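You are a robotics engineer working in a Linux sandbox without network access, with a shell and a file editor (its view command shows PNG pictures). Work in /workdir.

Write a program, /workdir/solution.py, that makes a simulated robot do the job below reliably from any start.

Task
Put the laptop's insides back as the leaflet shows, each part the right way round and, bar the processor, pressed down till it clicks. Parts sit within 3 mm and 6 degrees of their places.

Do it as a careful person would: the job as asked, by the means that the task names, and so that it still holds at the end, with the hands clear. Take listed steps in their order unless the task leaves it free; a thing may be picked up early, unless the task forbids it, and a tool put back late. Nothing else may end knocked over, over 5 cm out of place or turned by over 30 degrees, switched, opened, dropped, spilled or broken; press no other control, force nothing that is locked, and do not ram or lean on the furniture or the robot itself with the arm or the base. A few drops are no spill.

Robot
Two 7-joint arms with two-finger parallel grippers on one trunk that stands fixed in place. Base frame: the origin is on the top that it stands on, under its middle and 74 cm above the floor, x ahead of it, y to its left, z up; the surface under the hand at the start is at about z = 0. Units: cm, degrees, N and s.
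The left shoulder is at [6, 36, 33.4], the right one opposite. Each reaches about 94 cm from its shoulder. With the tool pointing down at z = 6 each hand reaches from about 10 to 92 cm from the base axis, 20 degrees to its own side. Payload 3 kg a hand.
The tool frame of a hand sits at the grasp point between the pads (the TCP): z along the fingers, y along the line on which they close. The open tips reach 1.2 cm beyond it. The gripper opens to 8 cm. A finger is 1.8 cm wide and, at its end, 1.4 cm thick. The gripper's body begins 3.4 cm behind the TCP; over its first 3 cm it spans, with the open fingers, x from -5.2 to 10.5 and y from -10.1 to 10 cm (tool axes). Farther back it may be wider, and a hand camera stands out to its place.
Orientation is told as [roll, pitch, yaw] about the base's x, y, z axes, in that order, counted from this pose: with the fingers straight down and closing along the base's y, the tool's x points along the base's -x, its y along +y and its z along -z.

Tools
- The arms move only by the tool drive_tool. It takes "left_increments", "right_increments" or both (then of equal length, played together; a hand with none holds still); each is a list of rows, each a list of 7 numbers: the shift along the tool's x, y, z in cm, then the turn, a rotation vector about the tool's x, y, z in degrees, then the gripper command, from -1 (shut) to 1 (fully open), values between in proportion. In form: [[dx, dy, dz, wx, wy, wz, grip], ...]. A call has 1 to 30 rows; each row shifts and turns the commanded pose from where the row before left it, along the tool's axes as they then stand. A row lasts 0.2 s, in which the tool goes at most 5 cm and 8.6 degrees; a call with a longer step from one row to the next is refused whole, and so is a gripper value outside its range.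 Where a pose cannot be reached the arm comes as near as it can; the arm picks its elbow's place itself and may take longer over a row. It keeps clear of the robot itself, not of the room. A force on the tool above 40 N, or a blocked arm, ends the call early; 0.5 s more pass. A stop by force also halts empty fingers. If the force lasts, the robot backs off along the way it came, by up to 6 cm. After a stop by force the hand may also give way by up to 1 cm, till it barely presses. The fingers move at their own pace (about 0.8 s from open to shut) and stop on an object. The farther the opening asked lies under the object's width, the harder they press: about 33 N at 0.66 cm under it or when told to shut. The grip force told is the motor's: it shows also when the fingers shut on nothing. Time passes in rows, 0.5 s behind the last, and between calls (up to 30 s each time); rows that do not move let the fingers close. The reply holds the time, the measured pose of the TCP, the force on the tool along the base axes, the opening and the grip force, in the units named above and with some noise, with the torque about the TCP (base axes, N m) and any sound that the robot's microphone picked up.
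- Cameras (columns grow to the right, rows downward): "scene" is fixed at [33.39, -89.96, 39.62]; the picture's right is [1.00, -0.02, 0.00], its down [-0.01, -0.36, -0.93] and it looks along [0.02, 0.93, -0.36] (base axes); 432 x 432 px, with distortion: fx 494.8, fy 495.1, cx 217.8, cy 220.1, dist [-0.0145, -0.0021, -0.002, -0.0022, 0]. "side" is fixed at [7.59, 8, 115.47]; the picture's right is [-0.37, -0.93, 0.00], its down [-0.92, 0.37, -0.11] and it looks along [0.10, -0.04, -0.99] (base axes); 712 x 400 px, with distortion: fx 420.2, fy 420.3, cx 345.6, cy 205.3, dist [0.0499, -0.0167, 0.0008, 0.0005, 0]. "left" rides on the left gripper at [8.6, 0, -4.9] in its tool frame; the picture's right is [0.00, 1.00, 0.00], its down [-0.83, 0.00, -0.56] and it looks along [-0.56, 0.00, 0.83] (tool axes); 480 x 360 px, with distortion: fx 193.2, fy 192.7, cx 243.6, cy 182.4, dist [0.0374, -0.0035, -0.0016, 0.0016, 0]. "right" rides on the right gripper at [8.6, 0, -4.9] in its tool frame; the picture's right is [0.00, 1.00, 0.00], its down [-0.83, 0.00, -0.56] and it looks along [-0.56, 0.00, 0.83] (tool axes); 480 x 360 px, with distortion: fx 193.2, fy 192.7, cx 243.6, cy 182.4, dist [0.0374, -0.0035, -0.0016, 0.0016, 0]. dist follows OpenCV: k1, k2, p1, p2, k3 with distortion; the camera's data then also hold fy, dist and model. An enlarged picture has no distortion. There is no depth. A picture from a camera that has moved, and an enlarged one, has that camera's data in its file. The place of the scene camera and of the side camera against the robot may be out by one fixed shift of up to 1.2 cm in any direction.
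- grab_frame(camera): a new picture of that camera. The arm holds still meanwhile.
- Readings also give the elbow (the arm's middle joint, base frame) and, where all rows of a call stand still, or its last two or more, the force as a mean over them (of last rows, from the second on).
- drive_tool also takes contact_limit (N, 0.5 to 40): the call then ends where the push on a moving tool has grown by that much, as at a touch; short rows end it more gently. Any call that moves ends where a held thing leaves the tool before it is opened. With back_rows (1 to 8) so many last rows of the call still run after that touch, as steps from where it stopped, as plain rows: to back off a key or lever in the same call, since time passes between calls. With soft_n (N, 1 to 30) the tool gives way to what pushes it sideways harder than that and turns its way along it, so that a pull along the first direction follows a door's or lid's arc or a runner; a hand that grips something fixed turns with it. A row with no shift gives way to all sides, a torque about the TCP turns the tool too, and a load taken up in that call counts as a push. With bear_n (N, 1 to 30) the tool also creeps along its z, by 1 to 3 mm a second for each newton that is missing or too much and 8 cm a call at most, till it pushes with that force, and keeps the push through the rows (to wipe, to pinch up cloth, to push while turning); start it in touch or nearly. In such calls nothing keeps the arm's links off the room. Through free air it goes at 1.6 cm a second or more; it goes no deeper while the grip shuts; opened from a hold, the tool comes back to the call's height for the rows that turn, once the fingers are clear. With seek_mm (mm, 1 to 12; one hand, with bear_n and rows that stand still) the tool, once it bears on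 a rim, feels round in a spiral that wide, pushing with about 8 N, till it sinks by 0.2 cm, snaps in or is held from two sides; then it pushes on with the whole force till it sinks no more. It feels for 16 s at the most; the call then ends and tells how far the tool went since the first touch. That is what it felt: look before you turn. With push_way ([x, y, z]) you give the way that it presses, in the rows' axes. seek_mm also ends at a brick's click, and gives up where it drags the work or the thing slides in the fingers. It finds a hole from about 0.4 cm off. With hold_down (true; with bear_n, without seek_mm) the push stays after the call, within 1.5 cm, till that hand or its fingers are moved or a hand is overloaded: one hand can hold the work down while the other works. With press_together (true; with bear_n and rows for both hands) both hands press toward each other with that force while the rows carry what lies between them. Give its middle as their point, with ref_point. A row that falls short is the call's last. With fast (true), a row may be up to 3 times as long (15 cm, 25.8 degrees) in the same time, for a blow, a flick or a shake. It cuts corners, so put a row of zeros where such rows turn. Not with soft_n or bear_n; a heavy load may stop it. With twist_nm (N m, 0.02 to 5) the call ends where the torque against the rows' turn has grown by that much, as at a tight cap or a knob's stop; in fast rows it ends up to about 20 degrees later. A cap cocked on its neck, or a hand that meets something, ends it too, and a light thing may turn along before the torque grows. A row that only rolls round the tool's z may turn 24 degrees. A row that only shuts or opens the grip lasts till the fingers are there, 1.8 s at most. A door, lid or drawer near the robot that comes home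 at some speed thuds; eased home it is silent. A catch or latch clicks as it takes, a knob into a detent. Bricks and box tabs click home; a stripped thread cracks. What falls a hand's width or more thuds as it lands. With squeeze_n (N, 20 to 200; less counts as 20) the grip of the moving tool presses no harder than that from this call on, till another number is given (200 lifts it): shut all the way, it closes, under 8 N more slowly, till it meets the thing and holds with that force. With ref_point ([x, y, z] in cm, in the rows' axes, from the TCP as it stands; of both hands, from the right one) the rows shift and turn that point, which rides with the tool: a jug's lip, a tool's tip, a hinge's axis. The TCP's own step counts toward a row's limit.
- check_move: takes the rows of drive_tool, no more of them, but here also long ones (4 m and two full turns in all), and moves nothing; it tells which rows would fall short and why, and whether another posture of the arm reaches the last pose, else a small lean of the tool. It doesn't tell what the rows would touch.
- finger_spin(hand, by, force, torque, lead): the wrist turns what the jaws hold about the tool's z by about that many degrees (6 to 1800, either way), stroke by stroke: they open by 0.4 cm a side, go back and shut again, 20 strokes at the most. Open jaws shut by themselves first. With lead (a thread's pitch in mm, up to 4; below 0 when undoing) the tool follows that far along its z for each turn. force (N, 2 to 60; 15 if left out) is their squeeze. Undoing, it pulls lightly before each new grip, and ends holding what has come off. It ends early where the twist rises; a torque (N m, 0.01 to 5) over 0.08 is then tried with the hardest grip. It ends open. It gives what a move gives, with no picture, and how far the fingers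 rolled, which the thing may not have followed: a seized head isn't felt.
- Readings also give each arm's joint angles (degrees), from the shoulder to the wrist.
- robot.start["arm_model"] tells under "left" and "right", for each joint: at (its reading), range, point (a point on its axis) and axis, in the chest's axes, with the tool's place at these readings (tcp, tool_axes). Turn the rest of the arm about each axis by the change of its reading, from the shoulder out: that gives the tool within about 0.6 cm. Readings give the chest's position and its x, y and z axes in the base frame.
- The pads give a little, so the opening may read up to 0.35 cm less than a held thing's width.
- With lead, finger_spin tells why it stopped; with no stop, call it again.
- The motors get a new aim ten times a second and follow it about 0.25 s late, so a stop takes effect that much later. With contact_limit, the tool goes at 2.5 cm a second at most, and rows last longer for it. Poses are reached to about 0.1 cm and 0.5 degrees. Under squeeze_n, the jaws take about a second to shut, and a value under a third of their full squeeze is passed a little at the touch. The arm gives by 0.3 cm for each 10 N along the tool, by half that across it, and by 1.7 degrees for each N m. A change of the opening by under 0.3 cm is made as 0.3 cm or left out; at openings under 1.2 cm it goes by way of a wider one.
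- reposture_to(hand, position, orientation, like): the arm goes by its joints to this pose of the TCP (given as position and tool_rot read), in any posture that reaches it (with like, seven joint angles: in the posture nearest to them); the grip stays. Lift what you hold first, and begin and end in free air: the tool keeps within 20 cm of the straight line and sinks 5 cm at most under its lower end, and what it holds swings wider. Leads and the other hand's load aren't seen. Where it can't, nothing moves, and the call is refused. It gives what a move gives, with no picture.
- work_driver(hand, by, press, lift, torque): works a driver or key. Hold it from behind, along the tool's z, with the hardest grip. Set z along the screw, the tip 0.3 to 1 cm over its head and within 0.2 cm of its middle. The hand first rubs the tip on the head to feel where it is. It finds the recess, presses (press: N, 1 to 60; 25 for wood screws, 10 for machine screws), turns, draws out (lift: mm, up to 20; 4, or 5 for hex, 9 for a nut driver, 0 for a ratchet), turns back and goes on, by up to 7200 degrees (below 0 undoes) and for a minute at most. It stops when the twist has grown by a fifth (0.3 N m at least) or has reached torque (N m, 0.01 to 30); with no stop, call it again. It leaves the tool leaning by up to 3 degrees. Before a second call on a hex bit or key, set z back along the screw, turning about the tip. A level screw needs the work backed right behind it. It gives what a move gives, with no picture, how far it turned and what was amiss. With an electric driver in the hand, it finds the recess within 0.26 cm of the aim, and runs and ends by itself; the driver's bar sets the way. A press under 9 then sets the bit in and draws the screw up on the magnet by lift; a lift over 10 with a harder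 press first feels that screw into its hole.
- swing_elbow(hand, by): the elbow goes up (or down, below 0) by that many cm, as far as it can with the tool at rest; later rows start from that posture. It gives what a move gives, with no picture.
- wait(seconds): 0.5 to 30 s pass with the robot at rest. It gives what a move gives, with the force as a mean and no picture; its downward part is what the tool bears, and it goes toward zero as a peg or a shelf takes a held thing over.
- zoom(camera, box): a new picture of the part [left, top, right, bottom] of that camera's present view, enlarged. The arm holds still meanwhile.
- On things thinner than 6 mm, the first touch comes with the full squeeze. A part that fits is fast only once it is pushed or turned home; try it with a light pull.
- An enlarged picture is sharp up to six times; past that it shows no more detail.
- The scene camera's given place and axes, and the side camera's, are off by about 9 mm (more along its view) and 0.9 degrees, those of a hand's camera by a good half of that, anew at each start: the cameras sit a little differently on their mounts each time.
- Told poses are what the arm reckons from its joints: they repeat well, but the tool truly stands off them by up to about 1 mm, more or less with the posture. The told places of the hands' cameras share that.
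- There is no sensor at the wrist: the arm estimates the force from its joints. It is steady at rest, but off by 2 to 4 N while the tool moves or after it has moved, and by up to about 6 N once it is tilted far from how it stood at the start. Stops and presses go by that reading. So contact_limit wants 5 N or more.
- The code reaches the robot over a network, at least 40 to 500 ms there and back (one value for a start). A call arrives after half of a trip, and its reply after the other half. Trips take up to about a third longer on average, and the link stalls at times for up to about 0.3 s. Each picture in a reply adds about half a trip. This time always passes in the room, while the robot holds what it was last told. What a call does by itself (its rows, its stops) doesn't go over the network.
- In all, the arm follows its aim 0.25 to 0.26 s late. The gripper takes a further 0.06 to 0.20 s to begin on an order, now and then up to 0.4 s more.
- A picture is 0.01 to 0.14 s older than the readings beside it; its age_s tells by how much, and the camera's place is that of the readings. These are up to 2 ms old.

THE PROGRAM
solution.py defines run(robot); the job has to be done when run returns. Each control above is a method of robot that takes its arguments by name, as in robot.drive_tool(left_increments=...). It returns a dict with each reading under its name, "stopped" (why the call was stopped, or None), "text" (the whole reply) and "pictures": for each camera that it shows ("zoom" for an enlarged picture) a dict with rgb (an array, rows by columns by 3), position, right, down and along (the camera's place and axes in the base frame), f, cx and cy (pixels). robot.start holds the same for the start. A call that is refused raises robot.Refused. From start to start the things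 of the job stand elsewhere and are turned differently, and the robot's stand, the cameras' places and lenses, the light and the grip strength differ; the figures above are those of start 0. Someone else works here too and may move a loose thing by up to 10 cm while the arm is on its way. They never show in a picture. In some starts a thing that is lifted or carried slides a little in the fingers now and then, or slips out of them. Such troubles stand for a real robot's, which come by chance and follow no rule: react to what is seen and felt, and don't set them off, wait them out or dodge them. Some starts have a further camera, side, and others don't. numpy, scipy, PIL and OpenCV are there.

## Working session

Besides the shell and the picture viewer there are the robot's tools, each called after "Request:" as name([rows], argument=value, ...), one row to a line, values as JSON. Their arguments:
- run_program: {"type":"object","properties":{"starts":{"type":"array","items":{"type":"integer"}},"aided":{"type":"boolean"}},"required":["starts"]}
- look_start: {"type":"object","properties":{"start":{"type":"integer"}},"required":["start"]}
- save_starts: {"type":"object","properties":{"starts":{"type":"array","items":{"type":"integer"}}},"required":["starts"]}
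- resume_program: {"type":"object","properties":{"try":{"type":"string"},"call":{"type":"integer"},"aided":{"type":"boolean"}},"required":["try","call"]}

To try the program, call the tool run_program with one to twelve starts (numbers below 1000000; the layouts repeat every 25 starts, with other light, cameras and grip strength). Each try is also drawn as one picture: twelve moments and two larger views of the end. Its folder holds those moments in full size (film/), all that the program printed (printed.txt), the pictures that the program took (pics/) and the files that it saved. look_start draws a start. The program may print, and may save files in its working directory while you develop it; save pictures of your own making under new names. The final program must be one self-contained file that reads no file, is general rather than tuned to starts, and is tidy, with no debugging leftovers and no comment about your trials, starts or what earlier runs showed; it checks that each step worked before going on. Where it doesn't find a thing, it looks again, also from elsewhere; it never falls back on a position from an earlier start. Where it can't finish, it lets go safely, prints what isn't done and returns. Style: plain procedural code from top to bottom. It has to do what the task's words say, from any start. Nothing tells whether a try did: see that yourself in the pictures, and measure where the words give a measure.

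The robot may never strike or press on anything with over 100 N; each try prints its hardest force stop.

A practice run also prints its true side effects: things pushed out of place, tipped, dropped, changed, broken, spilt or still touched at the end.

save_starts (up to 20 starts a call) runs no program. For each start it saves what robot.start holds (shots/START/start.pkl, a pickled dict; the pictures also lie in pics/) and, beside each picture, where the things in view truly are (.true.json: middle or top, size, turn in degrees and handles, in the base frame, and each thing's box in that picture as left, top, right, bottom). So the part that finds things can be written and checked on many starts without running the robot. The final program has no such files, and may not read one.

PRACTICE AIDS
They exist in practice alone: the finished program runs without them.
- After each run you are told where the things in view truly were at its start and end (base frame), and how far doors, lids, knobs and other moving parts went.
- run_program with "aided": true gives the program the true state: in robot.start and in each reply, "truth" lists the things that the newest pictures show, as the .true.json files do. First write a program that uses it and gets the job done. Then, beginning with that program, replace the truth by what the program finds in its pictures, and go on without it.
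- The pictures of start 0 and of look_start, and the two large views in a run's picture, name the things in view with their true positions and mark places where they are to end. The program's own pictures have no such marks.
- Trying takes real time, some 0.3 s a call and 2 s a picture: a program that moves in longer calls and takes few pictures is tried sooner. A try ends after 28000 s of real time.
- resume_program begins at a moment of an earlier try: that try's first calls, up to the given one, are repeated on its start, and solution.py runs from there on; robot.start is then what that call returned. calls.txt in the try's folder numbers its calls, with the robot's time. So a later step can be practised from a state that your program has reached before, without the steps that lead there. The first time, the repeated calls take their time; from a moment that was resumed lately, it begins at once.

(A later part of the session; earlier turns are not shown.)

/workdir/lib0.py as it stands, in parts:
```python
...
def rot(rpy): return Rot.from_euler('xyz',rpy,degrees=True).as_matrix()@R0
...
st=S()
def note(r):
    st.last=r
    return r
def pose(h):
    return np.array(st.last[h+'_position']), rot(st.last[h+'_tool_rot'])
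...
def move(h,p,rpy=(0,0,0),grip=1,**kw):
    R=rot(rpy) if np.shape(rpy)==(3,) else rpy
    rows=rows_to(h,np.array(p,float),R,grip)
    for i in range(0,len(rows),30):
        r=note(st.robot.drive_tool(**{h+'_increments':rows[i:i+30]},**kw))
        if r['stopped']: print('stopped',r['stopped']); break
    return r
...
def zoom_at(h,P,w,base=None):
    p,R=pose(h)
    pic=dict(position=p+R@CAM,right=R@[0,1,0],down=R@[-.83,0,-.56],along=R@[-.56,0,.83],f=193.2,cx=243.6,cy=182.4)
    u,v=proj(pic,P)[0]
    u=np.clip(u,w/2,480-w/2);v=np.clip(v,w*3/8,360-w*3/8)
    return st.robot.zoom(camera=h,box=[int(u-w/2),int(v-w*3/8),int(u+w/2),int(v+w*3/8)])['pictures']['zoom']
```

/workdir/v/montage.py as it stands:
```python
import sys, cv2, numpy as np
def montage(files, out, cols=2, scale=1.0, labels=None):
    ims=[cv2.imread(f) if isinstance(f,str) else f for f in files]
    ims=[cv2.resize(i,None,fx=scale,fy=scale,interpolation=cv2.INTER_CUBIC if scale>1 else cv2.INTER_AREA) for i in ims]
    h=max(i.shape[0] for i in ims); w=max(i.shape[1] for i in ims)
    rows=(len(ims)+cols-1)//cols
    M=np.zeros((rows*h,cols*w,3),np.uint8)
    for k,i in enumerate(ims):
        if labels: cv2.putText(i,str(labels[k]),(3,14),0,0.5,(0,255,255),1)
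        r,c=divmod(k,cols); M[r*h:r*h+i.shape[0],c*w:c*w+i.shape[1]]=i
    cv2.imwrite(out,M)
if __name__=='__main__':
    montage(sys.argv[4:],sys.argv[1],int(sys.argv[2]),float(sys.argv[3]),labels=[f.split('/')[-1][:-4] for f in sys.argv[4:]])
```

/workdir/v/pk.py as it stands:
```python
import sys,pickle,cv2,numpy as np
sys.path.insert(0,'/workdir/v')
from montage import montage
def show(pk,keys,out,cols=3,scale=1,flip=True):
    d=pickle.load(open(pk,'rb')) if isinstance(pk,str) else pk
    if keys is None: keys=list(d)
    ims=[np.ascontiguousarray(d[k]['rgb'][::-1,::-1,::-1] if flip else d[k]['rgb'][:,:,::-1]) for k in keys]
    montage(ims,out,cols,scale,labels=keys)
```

View /workdir/v/m1.png

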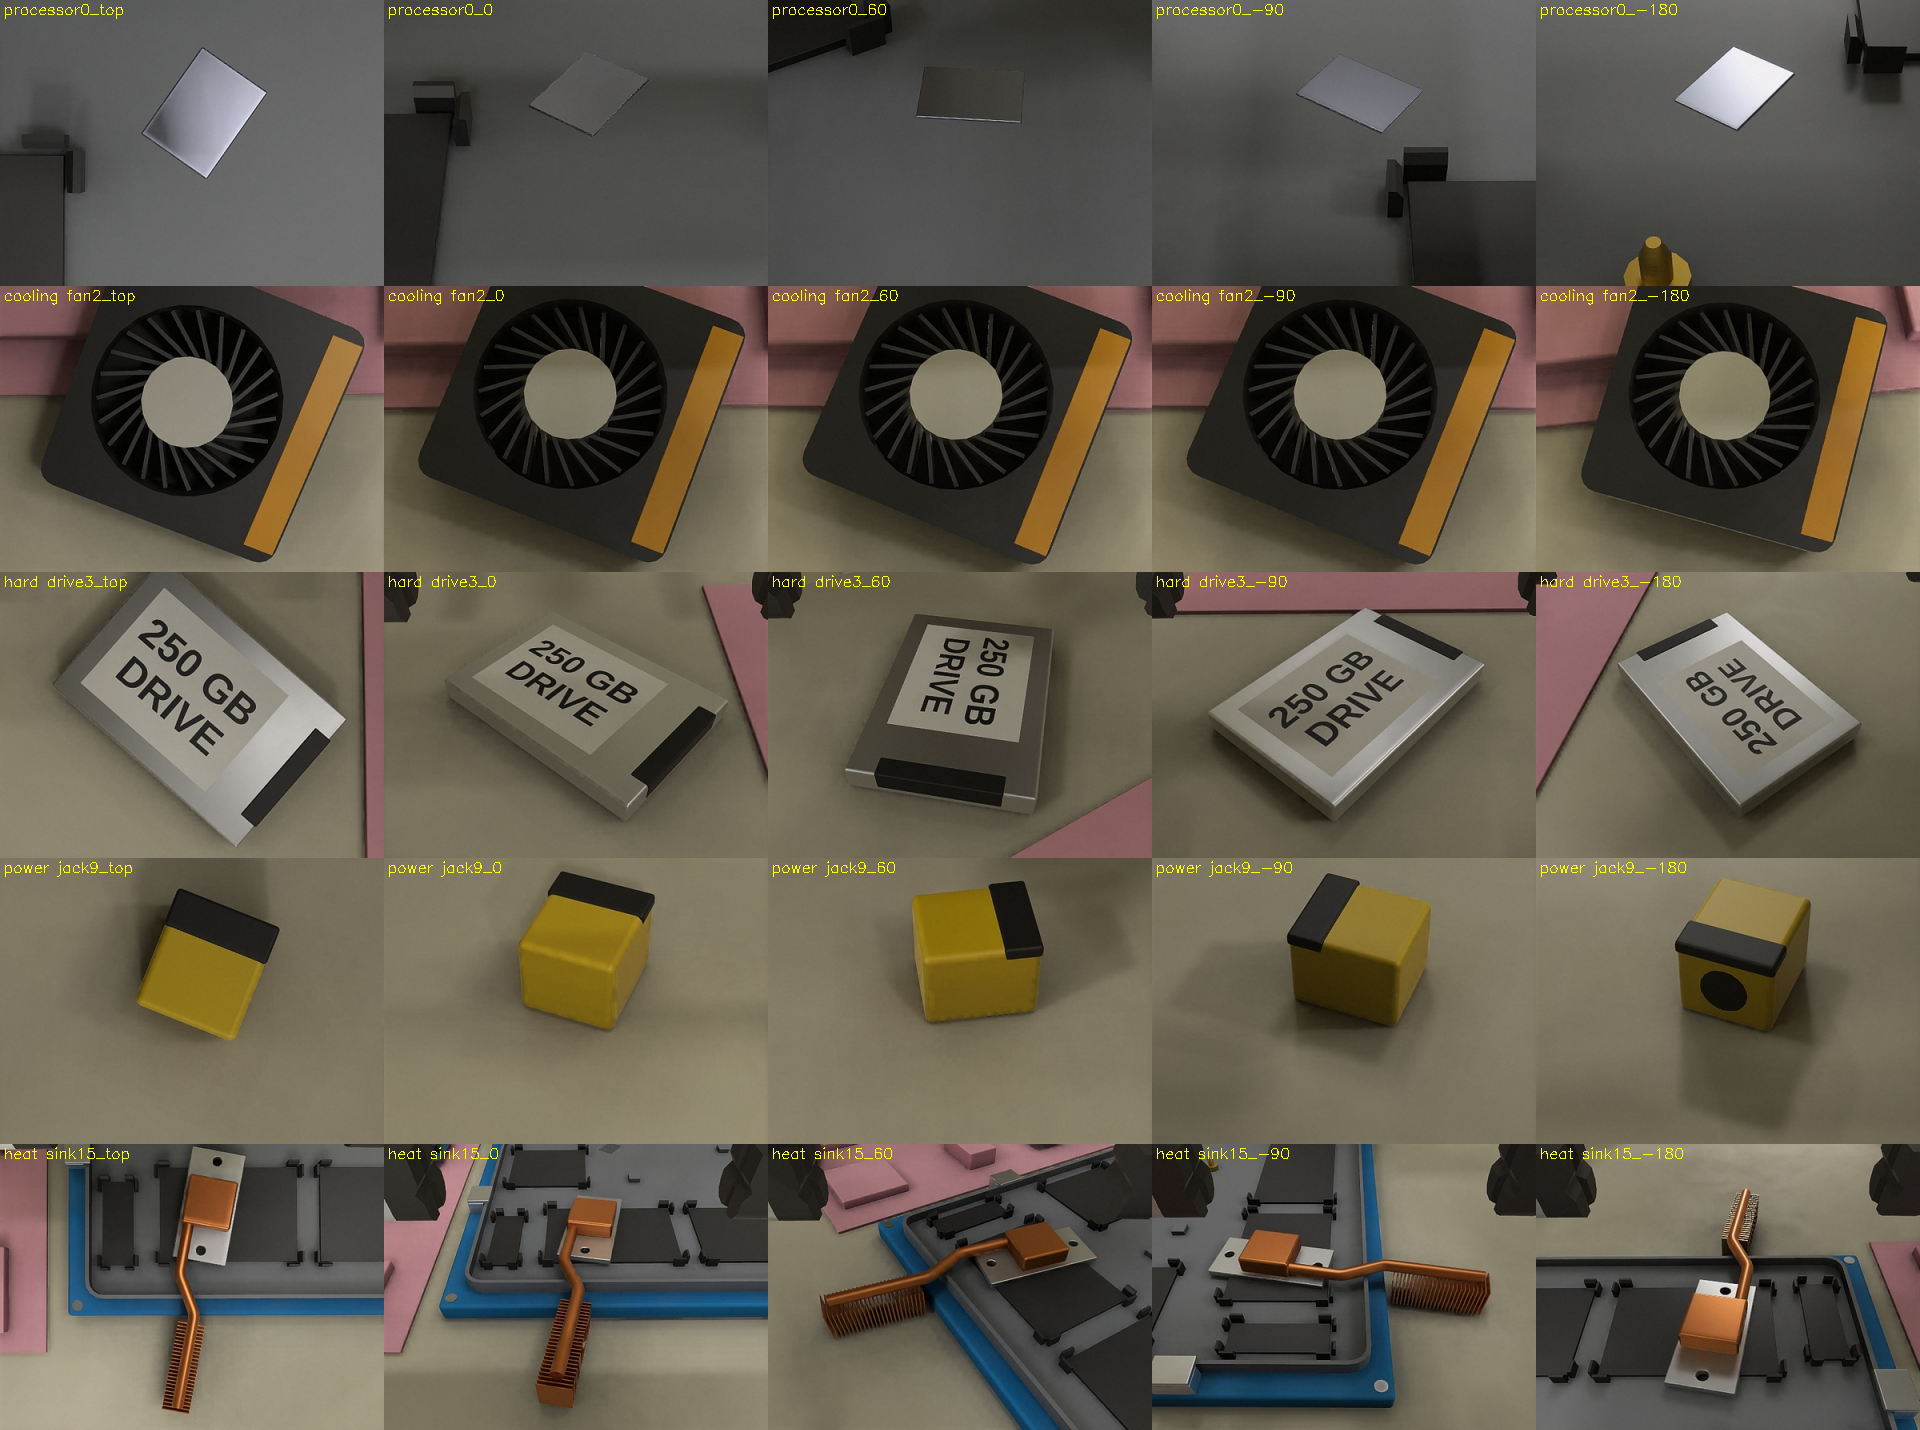

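View /workdir/v/m2.png

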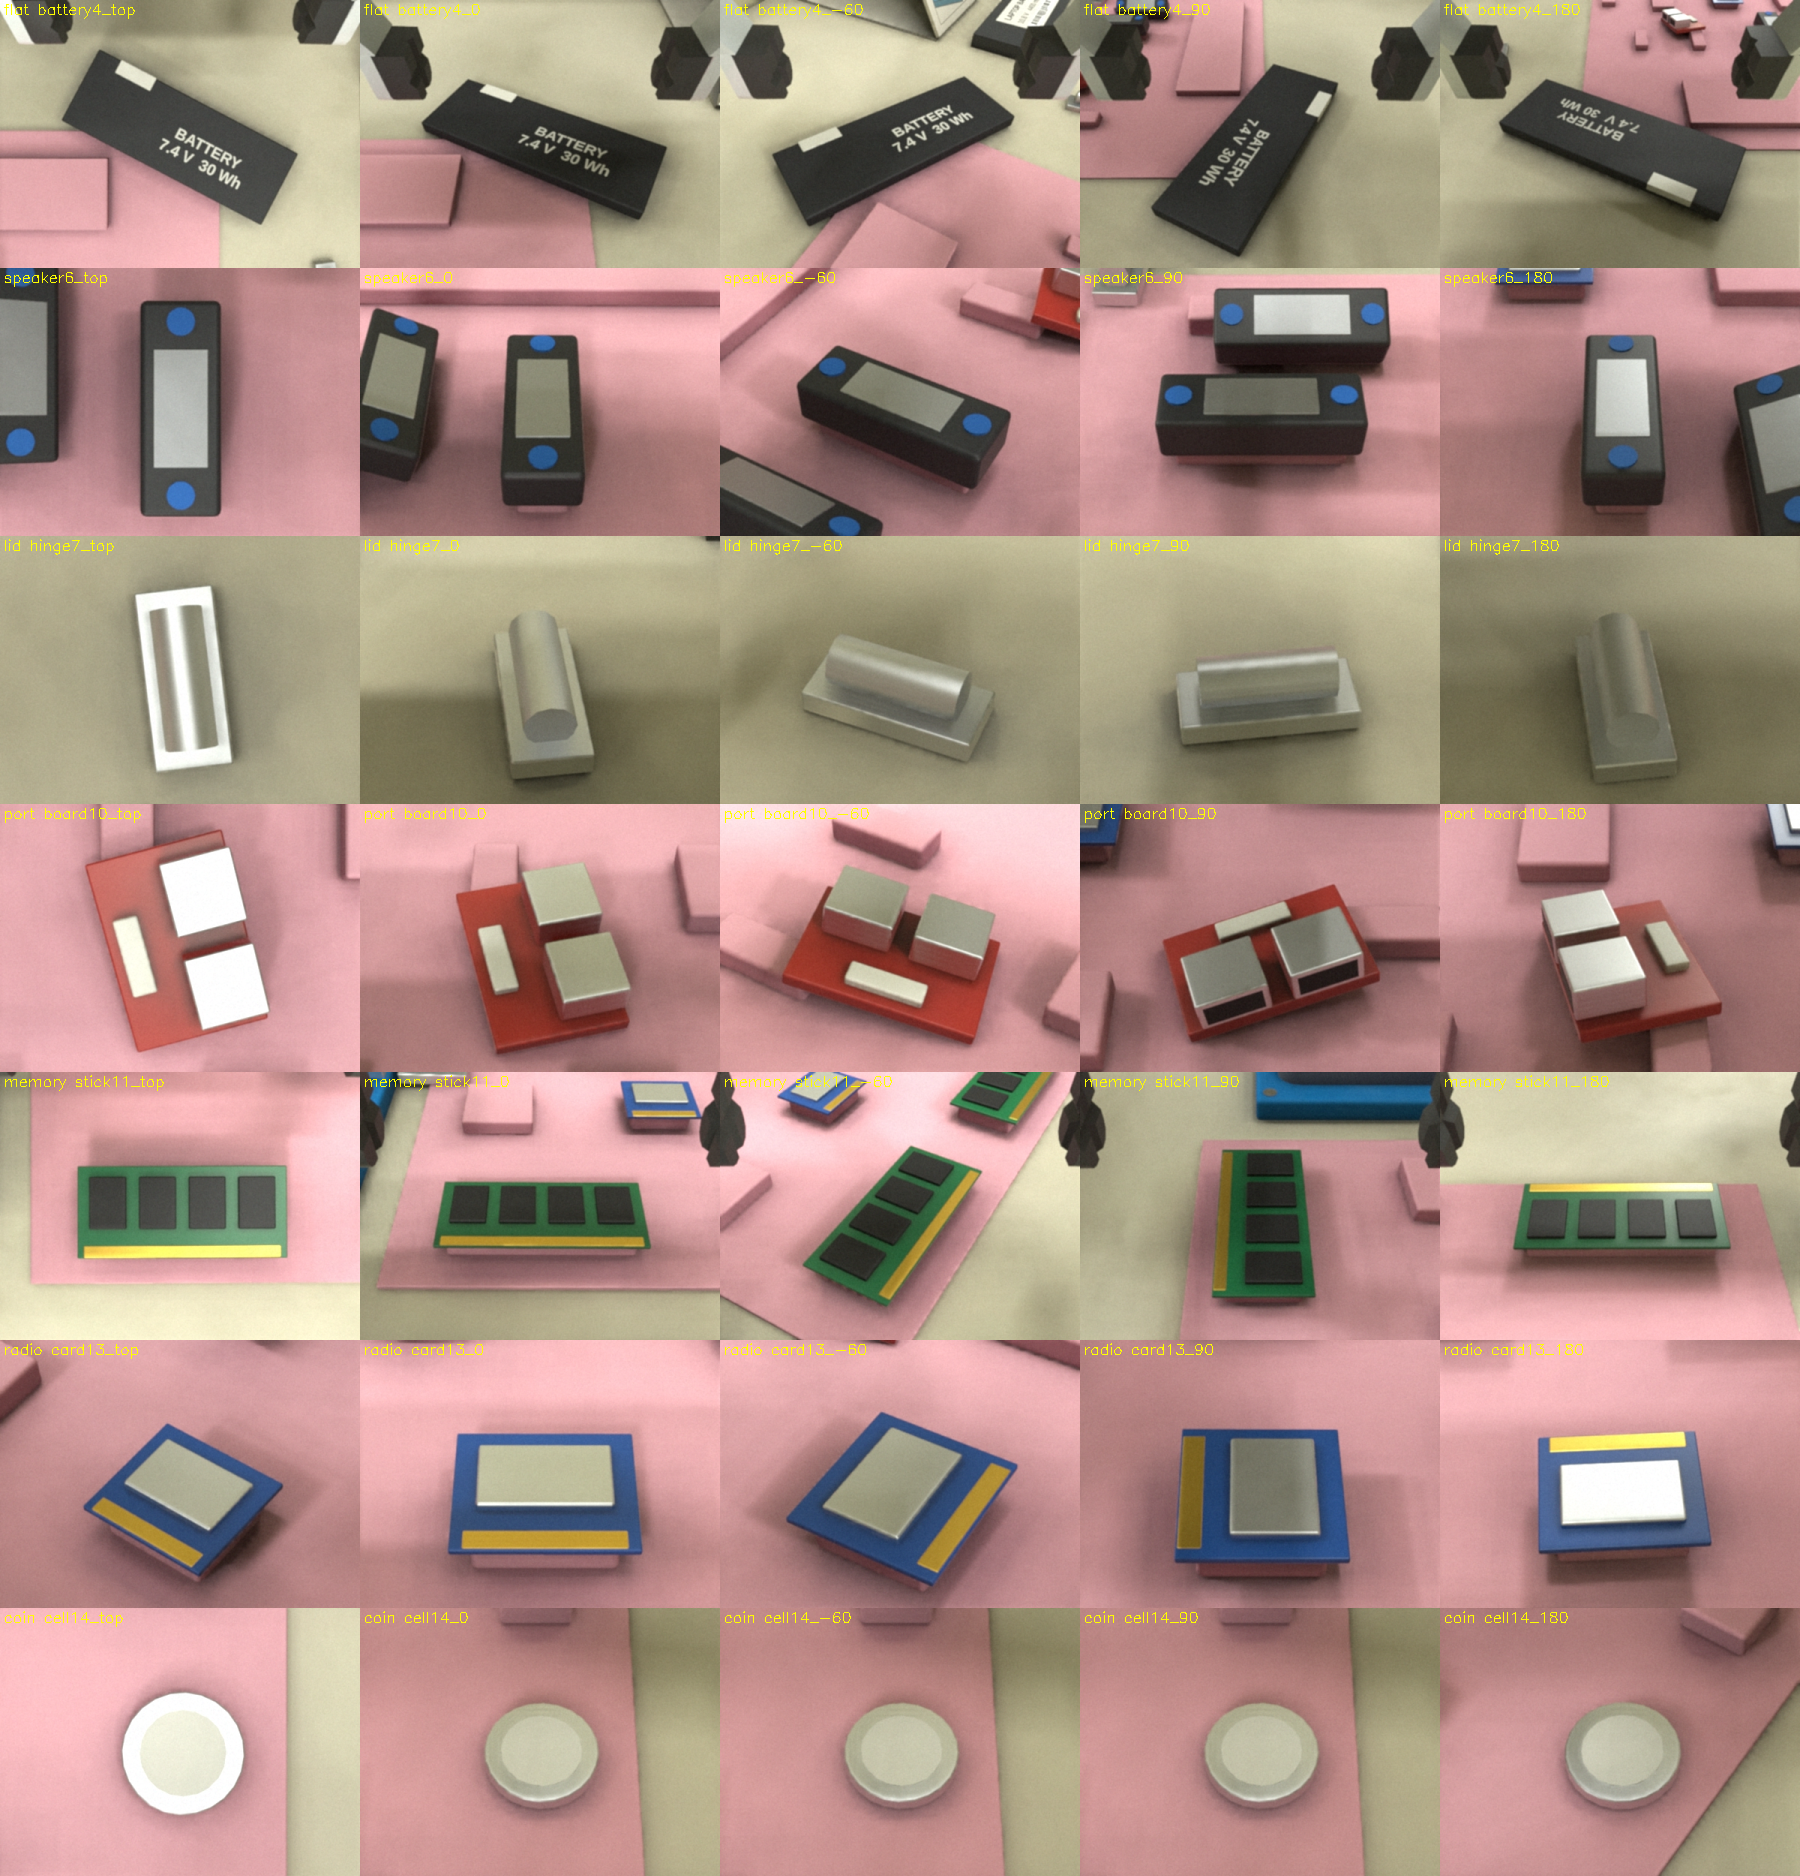

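```bash
cd /workdir; cat >> lib0.py <<'E'
def tr(name,cam='right'):
    r=st.robot.grab_frame(camera=cam)
    return [(t['centre'],t['yaw'],t['tilt'],t['foot_top_z']) for t in r['truth'] if t['name']==name]
def brief(r,h): 
    extra=[l for l in r['text'].split('\n') if not l.startswith(('left','right','chest','time_s'))]
    print(r['time_s'],r[h+'_position'],r[h+'_tool_rot'],'F',r[h+'_force'],'w',r[h+'_grip_width'],r[h+'_finger_force'],r['stopped'],extra)
def down(h,dz,grip,lim=6,step=0.1,**kw):
    p,R=pose(h); n=int(np.ceil(dz/step)); d=R.T@[0,0,-dz/n]
    r=note(st.robot.drive_tool(**{h+'_increments':[[*map(float,d),0,0,0,grip]]*n},contact_limit=lim,**kw)); brief(r,h); return r
E
cat > ex1.py <<'E'
def run(robot):
    st.robot=robot; note(robot.start)
    out={}
    r=move('left',[40,30,30])
    r=move('right',[40,-20,30])
    # view right gripper from left cam
    r=move('right',[35,-5,15],(0,0,0))
    r=move('left',[35,18,12],(0,-45,-90))
    out['g1']=robot.grab_frame(camera='left')['pictures']['left']
    out['g1z']=zoom_at('left',[33,-5,20],200)
    r=move('right',[35,-5,15],(0,0,90))
    out['g2z']=zoom_at('left',[35,-5,20],200)
    r=move('right',[35,-5,15],(0,0,90),-1); move('right',[35,-5,15],(0,0,90),-1);robot.wait(seconds=1)
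    out['g3z']=zoom_at('left',[35,-5,17],100)
    r=move('right',[35,-5,15],(0,0,0),-1)
    out['g4z']=zoom_at('left',[35,-5,17],100)
    r=move('left',[35,35,20],(0,0,0))
    h='right'
    move(h,[38,3,6],(0,0,0),-1); move(h,[38,3,3.5],(0,0,0),-1)
    down(h,3,-1); brief(note(robot.wait(seconds=0.5)),h)
    move(h,[38,3,6],(0,0,0),-1)
    move(h,[20,3,6],(0,0,0),-1);move(h,[20,3,2.5],(0,0,0),-1)
    down(h,3,-1); brief(note(robot.wait(seconds=0.5)),h)
    move(h,[20,3,6],(0,0,0),-1)
    move(h,[41.8,11.4,6],(0,0,0),-1);move(h,[41.8,11.4,3.5],(0,0,0),-1)
    print(tr('processor'))
    down(h,3,-1); brief(note(robot.wait(seconds=0.5)),h)
    print(tr('processor'))
    r=note(robot.drive_tool(right_increments=[[0,-0.1,0,0,0,0,-1]]*20,bear_n=10)); brief(r,h)
    print(tr('processor'))
    p,R=pose(h); move(h,p+[0,0,4],R,1)
    out['p1']=zoom_at(h,[41.8,10.4,1.2],120)
    print(tr('processor'))
    pickle.dump(out,open('ex1.pkl','wb'))
E
cat lib0.py ex1.py > solution.py
```

```text
(no output)
```

Request:
run_program(starts=[9], aided=true)

```text
start 9: the program ran to its end; ended at 60 s after 36 calls; force stops 0; side effects: none; picture: runs/007_start9/film.png
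truly, at the start (base frame, cm): processor middle [41.8, 11.4, 1.1], turned -125.0 degrees; main board middle [45.9, 33.5, 1.7], turned -90.0 degrees; cooling fan middle [21.8, 34.6, 1.1], turned 158.0 degrees; hard drive middle [44.1, 52.3, 0.4], turned -131.0 degrees; flat battery middle [51.2, -36.0, 0.7], turned -118.0 degrees; speaker middle [40.0, -18.9, 1.1], turned -90.0 degrees; speaker middle [38.9, -22.7, 1.4], turned -90.0 degrees; lid hinge middle [41.0, -46.2, 0.6], turned -173.0 degrees; lid hinge middle [34.5, -15.0, 0.8], turned -92.0 degrees; power jack middle [31.1, 51.0, 0.6], turned -22.0 degrees; port board middle [36.2, -30.1, 1.0], turned -75.0 degrees; memory stick middle [24.6, -20.0, 1.0], turned -90.0 degrees; memory stick middle [24.6, -30.2, 1.0], turned -90.0 degrees; radio card middle [31.4, -25.0, 1.0], turned -90.0 degrees; coin cell middle [27.7, -37.1, 0.4], turned -108.0 degrees; heat sink middle [26.4, 14.0, 1.3], turned -11.0 degrees
truly, at the end (base frame, cm): processor middle [41.8, 11.4, 1.1], turned -125.0 degrees; main board middle [45.9, 33.5, 1.7], turned -90.0 degrees; cooling fan middle [21.8, 34.6, 1.1], turned 158.0 degrees; hard drive middle [44.1, 52.3, 0.4], turned -131.0 degrees; flat battery middle [51.2, -36.0, 0.7], turned -118.0 degrees; speaker middle [40.0, -18.9, 1.1], turned -90.0 degrees; speaker middle [38.9, -22.7, 1.4], turned -90.0 degrees; lid hinge middle [41.0, -46.2, 0.6], turned -173.0 degrees; lid hinge middle [34.5, -15.0, 0.8], turned -92.0 degrees; power jack middle [31.1, 51.0, 0.6], turned -22.0 degrees; port board middle [36.2, -30.1, 1.0], turned -75.0 degrees; memory stick middle [24.6, -20.0, 1.0], turned -90.0 degrees; memory stick middle [24.6, -30.2, 1.0], turned -90.0 degrees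; radio card middle [31.4, -25.0, 1.0], turned -90.0 degrees; coin cell middle [27.7, -37.1, 0.4], turned -108.0 degrees; heat sink middle [26.4, 14.0, 1.3], turned -11.0 degrees
32.4 [38.05, 2.95, 2.44] [0.0, -0.1, -0.2] F [-1.2, 1.6, 1.3] w 0.0 22.3 stopped in row 15 (right hand): the force on the tool changed by as much as was asked; the commanded pose now lies on the row's line, as far along as the tool got ["stopped in row 15 (right hand): the force on the tool changed by as much as was asked; the commanded pose now lies on the row's line, as far along as the tool got"]
33.6 [38.05, 2.95, 2.44] [0.0, -0.1, -0.2] F [-1.3, 1.7, 1.2] w 0.0 22.9 None []
41.4 [20.05, 3.04, 1.24] [-0.1, 0.3, 0.3] F [0.2, 0.4, -0.1] w 0.0 23.0 stopped in row 15 (right hand): the force on the tool changed by as much as was asked; the commanded pose now lies on the row's line, as far along as the tool got ["stopped in row 15 (right hand): the force on the tool changed by as much as was asked; the commanded pose now lies on the row's line, as far along as the tool got"]
42.7 [20.06, 3.04, 1.24] [-0.1, 0.3, 0.3] F [0.0, 0.3, -0.2] w 0.0 22.7 None []
[([41.8, 11.4, 1.1], -125.0, 0, [0.9, 1.2])]
51.1 [41.86, 11.39, 2.47] [0.2, -0.2, 0.4] F [-0.9, 0.8, 1.6] w 0.0 22.9 stopped in row 14 (right hand): the force on the tool changed by as much as was asked; the commanded pose now lies on the row's line, as far along as the tool got ["stopped in row 14 (right hand): the force on the tool changed by as much as was asked; the commanded pose now lies on the row's line, as far along as the tool got"]
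52.3 [41.86, 11.39, 2.47] [0.2, -0.2, 0.4] F [-0.7, 0.9, 1.5] w 0.0 22.4 None []
[([41.8, 11.4, 1.1], -125.0, 0, [0.9, 1.2])]
57.5 [41.88, 9.99, 2.45] [0.8, -0.4, 0.5] F [-1.4, 11.8, 9.7] w 0.0 22.8 None []
[([41.8, 11.4, 1.1], -125.0, 0, [0.9, 1.2])]
[([41.8, 11.4, 1.1], -125.0, 0, [0.9, 1.2])]
```

```bash
cd /workdir; python3 -c "
import sys; sys.path.insert(0,'v')
from pk import *
show('runs/007_start9/ex1.pkl',None,'v/m1.png',3,1.2)
"
```

```text
(no output)
```

View /workdir/v/m1.png

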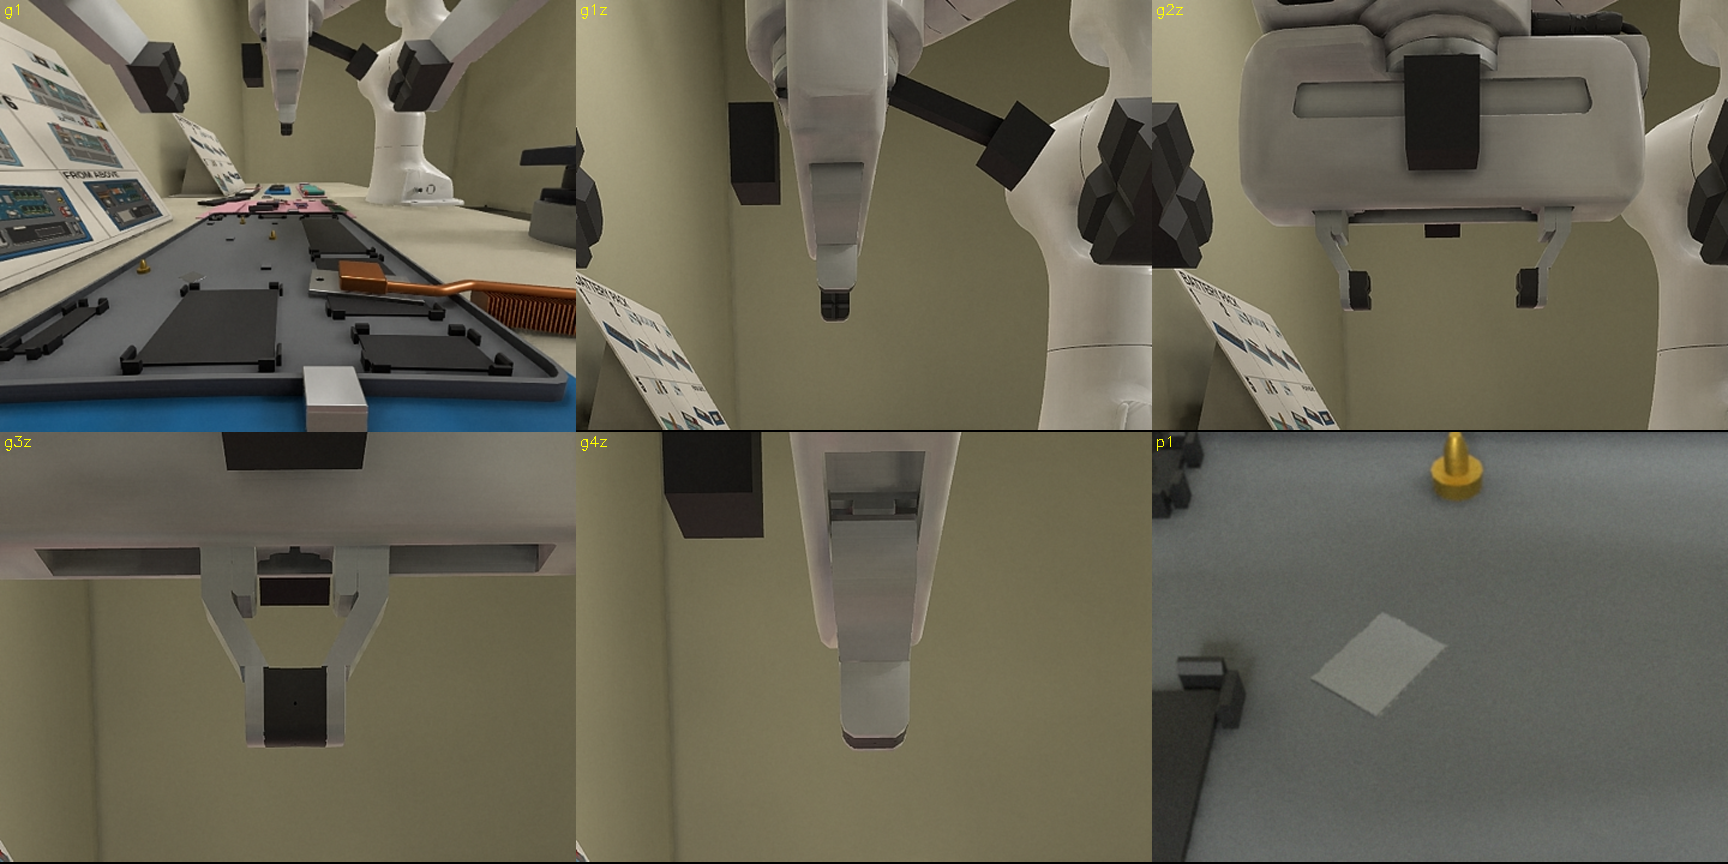

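```bash
cd /workdir; cat >> lib0.py <<'E'
def g(w): return w/4-1
def hold(h,grip,n=5,**kw):
    r=note(st.robot.drive_tool(**{h+'_increments':[[0,0,0,0,0,0,grip]]*n},**kw)); brief(r,h); return r
def shift(h,d,grip,step=0.2,**kw):
    p,R=pose(h); d=np.array(d,float); n=int(np.ceil(np.linalg.norm(d)/step)); d=R.T@d/n
    r=note(st.robot.drive_tool(**{h+'_increments':[[*map(float,d),0,0,0,grip]]*n},**kw)); brief(r,h); return r
E
cat > ex1.py <<'E'
def run(robot):
    st.robot=robot; note(robot.start)
    out={}
    r=move('left',[40,35,30])
    h='right'
    move(h,[40,0,20])
    for yaw,dz in ((55,0.0),(55,0.15),(-35,0.1),(55,0.5)):
        c,_,_,_=tr('processor')[0]
        move(h,[c[0],c[1],5],(0,0,yaw),g(3)); move(h,[c[0],c[1],3.0],(0,0,yaw),g(3))
        down(h,1,g(3),lim=5,step=0.05)
        if dz: shift(h,[0,0,-dz],g(3))
        hold(h,-1,6)
        out[f'a{yaw}_{dz}']=zoom_at(h,[c[0],c[1],1.2],80)
        print(tr('processor'))
        shift(h,[0,0,1.5],-1)
        print(tr('processor'))
        out[f'b{yaw}_{dz}']=zoom_at(h,[c[0],c[1],1.2],100)
    pickle.dump(out,open('ex1.pkl','wb'))
E
cat lib0.py ex1.py > solution.py
```

```text
(no output)
```

Request:
run_program(starts=[9], aided=true)

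```text
start 9: the program ran to its end; ended at 59 s after 45 calls; force stops 0; side effects: none; picture: runs/008_start9/film.png
truly, at the start (base frame, cm): processor middle [41.8, 11.4, 1.1], turned -125.0 degrees; main board middle [45.9, 33.5, 1.7], turned -90.0 degrees; cooling fan middle [21.8, 34.6, 1.1], turned 158.0 degrees; hard drive middle [44.1, 52.3, 0.4], turned -131.0 degrees; flat battery middle [51.2, -36.0, 0.7], turned -118.0 degrees; speaker middle [40.0, -18.9, 1.1], turned -90.0 degrees; speaker middle [38.9, -22.7, 1.4], turned -90.0 degrees; lid hinge middle [41.0, -46.2, 0.6], turned -173.0 degrees; lid hinge middle [34.5, -15.0, 0.8], turned -92.0 degrees; power jack middle [31.1, 51.0, 0.6], turned -22.0 degrees; port board middle [36.2, -30.1, 1.0], turned -75.0 degrees; memory stick middle [24.6, -20.0, 1.0], turned -90.0 degrees; memory stick middle [24.6, -30.2, 1.0], turned -90.0 degrees; radio card middle [31.4, -25.0, 1.0], turned -90.0 degrees; coin cell middle [27.7, -37.1, 0.4], turned -108.0 degrees; heat sink middle [26.4, 14.0, 1.3], turned -11.0 degrees
truly, at the end (base frame, cm): processor middle [41.8, 11.4, 1.1], turned -125.0 degrees; main board middle [45.9, 33.5, 1.7], turned -90.0 degrees; cooling fan middle [21.8, 34.6, 1.1], turned 158.0 degrees; hard drive middle [44.1, 52.3, 0.4], turned -131.0 degrees; flat battery middle [51.2, -36.0, 0.7], turned -118.0 degrees; speaker middle [40.0, -18.9, 1.1], turned -90.0 degrees; speaker middle [38.9, -22.7, 1.4], turned -90.0 degrees; lid hinge middle [41.0, -46.2, 0.6], turned -173.0 degrees; lid hinge middle [34.5, -15.0, 0.8], turned -92.0 degrees; power jack middle [31.1, 51.0, 0.6], turned -22.0 degrees; port board middle [36.2, -30.1, 1.0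], turned -75.0 degrees; memory stick middle [24.6, -20.0, 1.0], turned -90.0 degrees; memory stick middle [24.6, -30.2, 1.0], turned -90.0 degrees; radio card middle [31.4, -25.0, 1.0], turned -90.0 degrees; coin cell middle [27.7, -37.1, 0.4], turned -108.0 degrees; heat sink middle [26.4, 14.0, 1.3], turned -11.0 degrees
 as far along as the tool got"]
12.0 [41.83, 11.43, 2.92] [0.2, -0.3, 54.7] F [-1.5, 1.9, -0.9] w 0.0 23.2 None []
[([41.8, 11.4, 1.1], -125.0, 0, [0.9, 1.2])]
15.3 [41.8, 11.45, 4.41] [0.2, -0.3, 54.7] F [-1.3, 0.1, -1.4] w 0.0 23.2 None []
[([41.8, 11.4, 1.1], -125.0, 0, [0.9, 1.2])]
21.0 [41.83, 11.39, 2.94] [0.3, 0.1, 54.9] F [-1.7, 0.4, 0.2] w 3.0 0.1 stopped in row 6 (right hand): the force on the tool changed by as much as was asked; the commanded pose now lies on the row's line, as far along as the tool got ["stopped in row 6 (right hand): the force on the tool changed by as much as was asked; the commanded pose now lies on the row's line, as far along as the tool got"]
22.0 [41.85, 11.4, 2.94] [0.3, 0.1, 55.0] F [-1.8, -0.2, 2.0] w 3.0 0.0 None []
24.8 [41.86, 11.43, 2.78] [0.3, 0.1, 55.0] F [-1.2, -0.3, -0.5] w 0.0 22.6 None []
[([41.8, 11.4, 1.1], -125.0, 0, [0.9, 1.2])]
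28.0 [41.76, 11.45, 4.31] [0.3, 0.1, 54.9] F [-0.9, 1.6, -2.4] w 0.0 22.3 None []
[([41.8, 11.4, 1.1], -125.0, 0, [0.9, 1.2])]
37.4 [41.85, 11.39, 2.44] [0.0, 0.0, -34.9] F [-1.9, 1.1, 0.5] w 3.0 0.0 stopped in row 16 (right hand): the force on the tool changed by as much as was asked; the commanded pose now lies on the row's line, as far along as the tool got ["stopped in row 16 (right hand): the force on the tool changed by as much as was asked; the commanded pose now lies on the row's line, as far along as the tool got"]
38.4 [41.86, 11.4, 2.43] [0.0, 0.0, -34.9] F [-2.3, 0.6, 2.3] w 3.0 0.5 None []
40.6 [41.85, 11.39, 2.46] [0.0, 0.0, -34.9] F [-1.7, -0.6, 2.0] w 0.0 21.6 None []
[([41.8, 11.4, 1.1], -125.0, 0, [0.9, 1.2])]
43.9 [41.85, 11.36, 3.88] [0.0, 0.0, -34.9] F [-0.5, 2.7, -2.0] w 0.0 21.8 None []
[([41.8, 11.4, 1.1], -125.0, 0, [0.9, 1.2])]
51.1 [41.81, 11.34, 2.9] [0.4, 0.1, 55.2] F [-1.9, 1.6, 0.5] w 3.0 0.1 stopped in row 5 (right hand): the force on the tool changed by as much as was asked; the commanded pose now lies on the row's line, as far along as the tool got ["stopped in row 5 (right hand): the force on the tool changed by as much as was asked; the commanded pose now lies on the row's line, as far along as the tool got"]
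52.5 [41.82, 11.34, 2.88] [0.7, -0.1, 55.4] F [-5.1, -3.8, 11.8] w 3.0 0.0 None []
54.8 [41.43, 11.69, 2.91] [0.9, -0.1, 55.4] F [-11.5, 1.7, 11.7] w 0.0 22.9 None []
[([41.8, 11.4, 1.1], -125.0, 0, [0.9, 1.2])]
58.0 [41.78, 11.38, 3.92] [0.3, 0.1, 54.9] F [-1.1, -0.1, -1.6] w 0.0 22.9 None []
[([41.8, 11.4, 1.1], -125.0, 0, [0.9, 1.2])]
```

```bash
cd /workdir; sed -i "s/r\['stopped'\],extra)/(r['stopped'] or '')[:25],[e[:90] for e in extra if not e.startswith('stopped')])/" lib0.py; cat > ex1.py <<'E'
def run(robot):
    st.robot=robot; note(robot.start)
    out={}
    r=move('left',[40,35,30])
    h='right'
    move(h,[40,0,20])
    for yaw,pitch,dz in ((-35,0,0.3),(-35,0,0.7),(-35,10,0.3),(-35,25,0.3)):
        c,_,_,_=tr('processor')[0]
        R=rot((0,pitch,yaw))
        off=-R[:,2]*1.2+R[:,0]*(0.6 if pitch else 0)
        move(h,np.array([c[0],c[1],4])+off,R,g(3)); move(h,np.array([c[0],c[1],1.8])+off,R,g(3))
        down(h,1,g(3),lim=5,step=0.05)
        if dz: shift(h,[0,0,-dz],g(3))
        hold(h,-1,6)
        out[f'a{pitch}_{dz}']=zoom_at(h,[c[0],c[1],1.2],80)
        print(tr('processor'))
        shift(h,[0,0,2],-1)
        print(tr('processor'))
    pickle.dump(out,open('ex1.pkl','wb'))
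E
cat lib0.py ex1.py > solution.py
```

```text
(no output)
```

Request:
run_program(starts=[9], aided=true)

```text
start 9: the program ran to its end; ended at 56 s after 42 calls; force stops 3, the hardest at 40 N; side effects: none; picture: runs/009_start9/film.png
truly, at the start (base frame, cm): processor middle [41.8, 11.4, 1.1], turned -125.0 degrees; main board middle [45.9, 33.5, 1.7], turned -90.0 degrees; cooling fan middle [21.8, 34.6, 1.1], turned 158.0 degrees; hard drive middle [44.1, 52.3, 0.4], turned -131.0 degrees; flat battery middle [51.2, -36.0, 0.7], turned -118.0 degrees; speaker middle [40.0, -18.9, 1.1], turned -90.0 degrees; speaker middle [38.9, -22.7, 1.4], turned -90.0 degrees; lid hinge middle [41.0, -46.2, 0.6], turned -173.0 degrees; lid hinge middle [34.5, -15.0, 0.8], turned -92.0 degrees; power jack middle [31.1, 51.0, 0.6], turned -22.0 degrees; port board middle [36.2, -30.1, 1.0], turned -75.0 degrees; memory stick middle [24.6, -20.0, 1.0], turned -90.0 degrees; memory stick middle [24.6, -30.2, 1.0], turned -90.0 degrees; radio card middle [31.4, -25.0, 1.0], turned -90.0 degrees; coin cell middle [27.7, -37.1, 0.4], turned -108.0 degrees; heat sink middle [26.4, 14.0, 1.3], turned -11.0 degrees
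truly, at the end (base frame, cm): processor middle [41.8, 11.4, 1.1], turned -125.0 degrees; main board middle [45.9, 33.5, 1.7], turned -90.0 degrees; cooling fan middle [21.8, 34.6, 1.1], turned 158.0 degrees; hard drive middle [44.1, 52.3, 0.4], turned -131.0 degrees; flat battery middle [51.2, -36.0, 0.7], turned -118.0 degrees; speaker middle [40.0, -18.9, 1.1], turned -90.0 degrees; speaker middle [38.9, -22.7, 1.4], turned -90.0 degrees; lid hinge middle [41.0, -46.2, 0.6], turned -173.0 degrees; lid hinge middle [34.5, -15.0, 0.8], turned -92.0 degrees; power jack middle [31.1, 51.0, 0.6], turned -22.0 degrees; port board middle [36.2, -30.1, 1.0], turned -75.0 degrees; memory stick middle [24.6, -20.0, 1.0], turned -90.0 degrees; memory stick middle [24.6, -30.2, 1.0], turned -90.0 degrees; radio card middle [31.4, -25.0, 1.0], turned -90.0 degrees; coin cell middle [27.7, -37.1, 0.4], turned -108.0 degrees; heat sink middle [26.4, 14.0, 1.3], turned -11.0 degrees
11.1 [41.81, 11.4, 2.44] [0.1, 0.3, -35.2] F [-1.5, -0.1, 0.2] w 2.97 0.3 stopped in row 17 (right  []
12.3 [41.83, 11.42, 2.44] [0.0, 0.2, -35.2] F [-3.2, -2.2, 6.7] w 3.0 1.0  []
13.6 [41.79, 11.39, 2.46] [-0.3, 0.1, -35.2] F [-2.7, -1.2, 2.0] w 0.97 0.1 stopped in row 1 (right h ['stops so far: 1, the hardest at 40 N']
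[([41.8, 11.4, 1.1], -125.0, 0, [0.9, 1.2])]
17.1 [41.84, 11.38, 4.48] [-0.2, 0.1, -35.2] F [0.6, 0.8, -1.3] w 0.0 22.5  ['stops so far: 1, the hardest at 40 N']
[([41.8, 11.4, 1.1], -125.0, 0, [0.9, 1.2])]
24.0 [41.84, 11.43, 2.43] [0.1, -0.2, -34.7] F [-1.6, 0.4, 1.3] w 3.0 0.0 stopped in row 14 (right  ['stops so far: 1, the hardest at 40 N']
25.5 [41.86, 11.46, 2.42] [0.0, 0.0, -34.7] F [-6.4, -5.8, 17.9] w 3.08 2.4  ['stops so far: 1, the hardest at 40 N']
26.6 [41.87, 11.48, 2.44] [0.1, -0.1, -34.6] F [-0.4, 1.5, -0.2] w 1.94 0.1 stopped in row 1 (right h ['stops so far: 2, the hardest at 40 N']
[([41.8, 11.4, 1.1], -125.0, 0, [0.9, 1.2])]
30.1 [41.88, 11.52, 4.44] [0.2, -0.2, -34.6] F [-1.5, 0.7, -1.3] w 0.0 19.6  ['stops so far: 2, the hardest at 40 N']
[([41.8, 11.4, 1.1], -125.0, 0, [0.9, 1.2])]
36.4 [41.54, 11.6, 2.58] [0.0, 9.7, -35.2] F [-3.3, 1.7, 0.0] w 3.0 0.1 stopped in row 12 (right  ['stops so far: 2, the hardest at 40 N']
37.6 [41.54, 11.6, 2.58] [0.0, 9.7, -35.2] F [-5.6, -0.9, 7.2] w 3.0 0.1  ['stops so far: 2, the hardest at 40 N']
38.8 [41.58, 11.63, 2.6] [0.1, 9.5, -35.2] F [-2.0, 3.5, 1.1] w 1.11 0.0 stopped in row 1 (right h ['stops so far: 3, the hardest at 40 N']
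[([41.8, 11.4, 1.1], -125.0, 0, [0.9, 1.2])]
42.3 [41.57, 11.56, 4.6] [0.1, 9.5, -35.2] F [-1.2, 0.7, -2.3] w 0.0 22.5  ['stops so far: 3, the hardest at 40 N']
[([41.8, 11.4, 1.1], -125.0, 0, [0.9, 1.2])]
48.5 [41.84, 11.43, 2.71] [-0.2, 25.5, -35.2] F [-2.9, 0.9, -1.3] w 3.0 0.1 stopped in row 13 (right  ['stops so far: 3, the hardest at 40 N']
49.7 [41.85, 11.45, 2.7] [0.0, 25.5, -35.1] F [-5.4, -1.3, 6.1] w 2.94 0.1  ['stops so far: 3, the hardest at 40 N']
52.0 [41.84, 11.39, 2.71] [0.0, 25.4, -35.1] F [-2.3, -1.0, 7.3] w 0.0 21.0  ['stops so far: 3, the hardest at 40 N']
[([41.8, 11.4, 1.1], -125.0, 0, [0.9, 1.2])]
55.5 [41.78, 11.41, 4.45] [0.0, 25.5, -35.1] F [-3.3, 2.3, -3.2] w 0.0 21.1  ['stops so far: 3, the hardest at 40 N']
[([41.8, 11.4, 1.1], -125.0, 0, [0.9, 1.2])]
```

```bash
cd /workdir; cat $(ls -d runs/* | tail -1)/printed.txt
```

```text
11.1 [41.81, 11.4, 2.44] [0.1, 0.3, -35.2] F [-1.5, -0.1, 0.2] w 2.97 0.3 stopped in row 17 (right  []
12.3 [41.83, 11.42, 2.44] [0.0, 0.2, -35.2] F [-3.2, -2.2, 6.7] w 3.0 1.0  []
13.6 [41.79, 11.39, 2.46] [-0.3, 0.1, -35.2] F [-2.7, -1.2, 2.0] w 0.97 0.1 stopped in row 1 (right h ['stops so far: 1, the hardest at 40 N']
[([41.8, 11.4, 1.1], -125.0, 0, [0.9, 1.2])]
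17.1 [41.84, 11.38, 4.48] [-0.2, 0.1, -35.2] F [0.6, 0.8, -1.3] w 0.0 22.5  ['stops so far: 1, the hardest at 40 N']
[([41.8, 11.4, 1.1], -125.0, 0, [0.9, 1.2])]
24.0 [41.84, 11.43, 2.43] [0.1, -0.2, -34.7] F [-1.6, 0.4, 1.3] w 3.0 0.0 stopped in row 14 (right  ['stops so far: 1, the hardest at 40 N']
25.5 [41.86, 11.46, 2.42] [0.0, 0.0, -34.7] F [-6.4, -5.8, 17.9] w 3.08 2.4  ['stops so far: 1, the hardest at 40 N']
26.6 [41.87, 11.48, 2.44] [0.1, -0.1, -34.6] F [-0.4, 1.5, -0.2] w 1.94 0.1 stopped in row 1 (right h ['stops so far: 2, the hardest at 40 N']
[([41.8, 11.4, 1.1], -125.0, 0, [0.9, 1.2])]
30.1 [41.88, 11.52, 4.44] [0.2, -0.2, -34.6] F [-1.5, 0.7, -1.3] w 0.0 19.6  ['stops so far: 2, the hardest at 40 N']
[([41.8, 11.4, 1.1], -125.0, 0, [0.9, 1.2])]
36.4 [41.54, 11.6, 2.58] [0.0, 9.7, -35.2] F [-3.3, 1.7, 0.0] w 3.0 0.1 stopped in row 12 (right  ['stops so far: 2, the hardest at 40 N']
37.6 [41.54, 11.6, 2.58] [0.0, 9.7, -35.2] F [-5.6, -0.9, 7.2] w 3.0 0.1  ['stops so far: 2, the hardest at 40 N']
38.8 [41.58, 11.63, 2.6] [0.1, 9.5, -35.2] F [-2.0, 3.5, 1.1] w 1.11 0.0 stopped in row 1 (right h ['stops so far: 3, the hardest at 40 N']
[([41.8, 11.4, 1.1], -125.0, 0, [0.9, 1.2])]
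42.3 [41.57, 11.56, 4.6] [0.1, 9.5, -35.2] F [-1.2, 0.7, -2.3] w 0.0 22.5  ['stops so far: 3, the hardest at 40 N']
[([41.8, 11.4, 1.1], -125.0, 0, [0.9, 1.2])]
48.5 [41.84, 11.43, 2.71] [-0.2, 25.5, -35.2] F [-2.9, 0.9, -1.3] w 3.0 0.1 stopped in row 13 (right  ['stops so far: 3, the hardest at 40 N']
49.7 [41.85, 11.45, 2.7] [0.0, 25.5, -35.1] F [-5.4, -1.3, 6.1] w 2.94 0.1  ['stops so far: 3, the hardest at 40 N']
52.0 [41.84, 11.39, 2.71] [0.0, 25.4, -35.1] F [-2.3, -1.0, 7.3] w 0.0 21.0  ['stops so far: 3, the hardest at 40 N']
[([41.8, 11.4, 1.1], -125.0, 0, [0.9, 1.2])]
55.5 [41.78, 11.41, 4.45] [0.0, 25.5, -35.1] F [-3.3, 2.3, -3.2] w 0.0 21.1  ['stops so far: 3, the hardest at 40 N']
[([41.8, 11.4, 1.1], -125.0, 0, [0.9, 1.2])]
```

```bash
cd /workdir; cat > ex1.py <<'E'
def run(robot):
    st.robot=robot; note(robot.start)
    out={}
    c,_,_,_=tr('processor')[0]
    r=move('left',[40,35,25])
    r=move('left',[c[0]-1,c[1]+17,7],(0,-20,-90))
    def look(k): out[k]=zoom_at('left',[c[0],c[1],1.4],80)
    h='right'
    move(h,[40,-5,20])
    look('0')
    yaw=-35
    R=rot((0,0,yaw))
    move(h,[c[0],c[1],5],R,g(3)); move(h,[c[0],c[1],3],R,g(3))
    down(h,1,g(3),lim=5,step=0.05)
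    shift(h,[0,0,-0.15],g(3))
    look('1')
    for w in (2.6,2.2,1.9,1.6,1.3,1.0,0.6):
        hold(h,g(w),3); look('w%.1f'%w)
    hold(h,-1,3); look('shut')
    shift(h,[0,0,2],-1); look('up')
    print(tr('processor'))
    pickle.dump(out,open('ex1.pkl','wb'))
E
cat lib0.py ex1.py > solution.py
```

```text
(no output)
```

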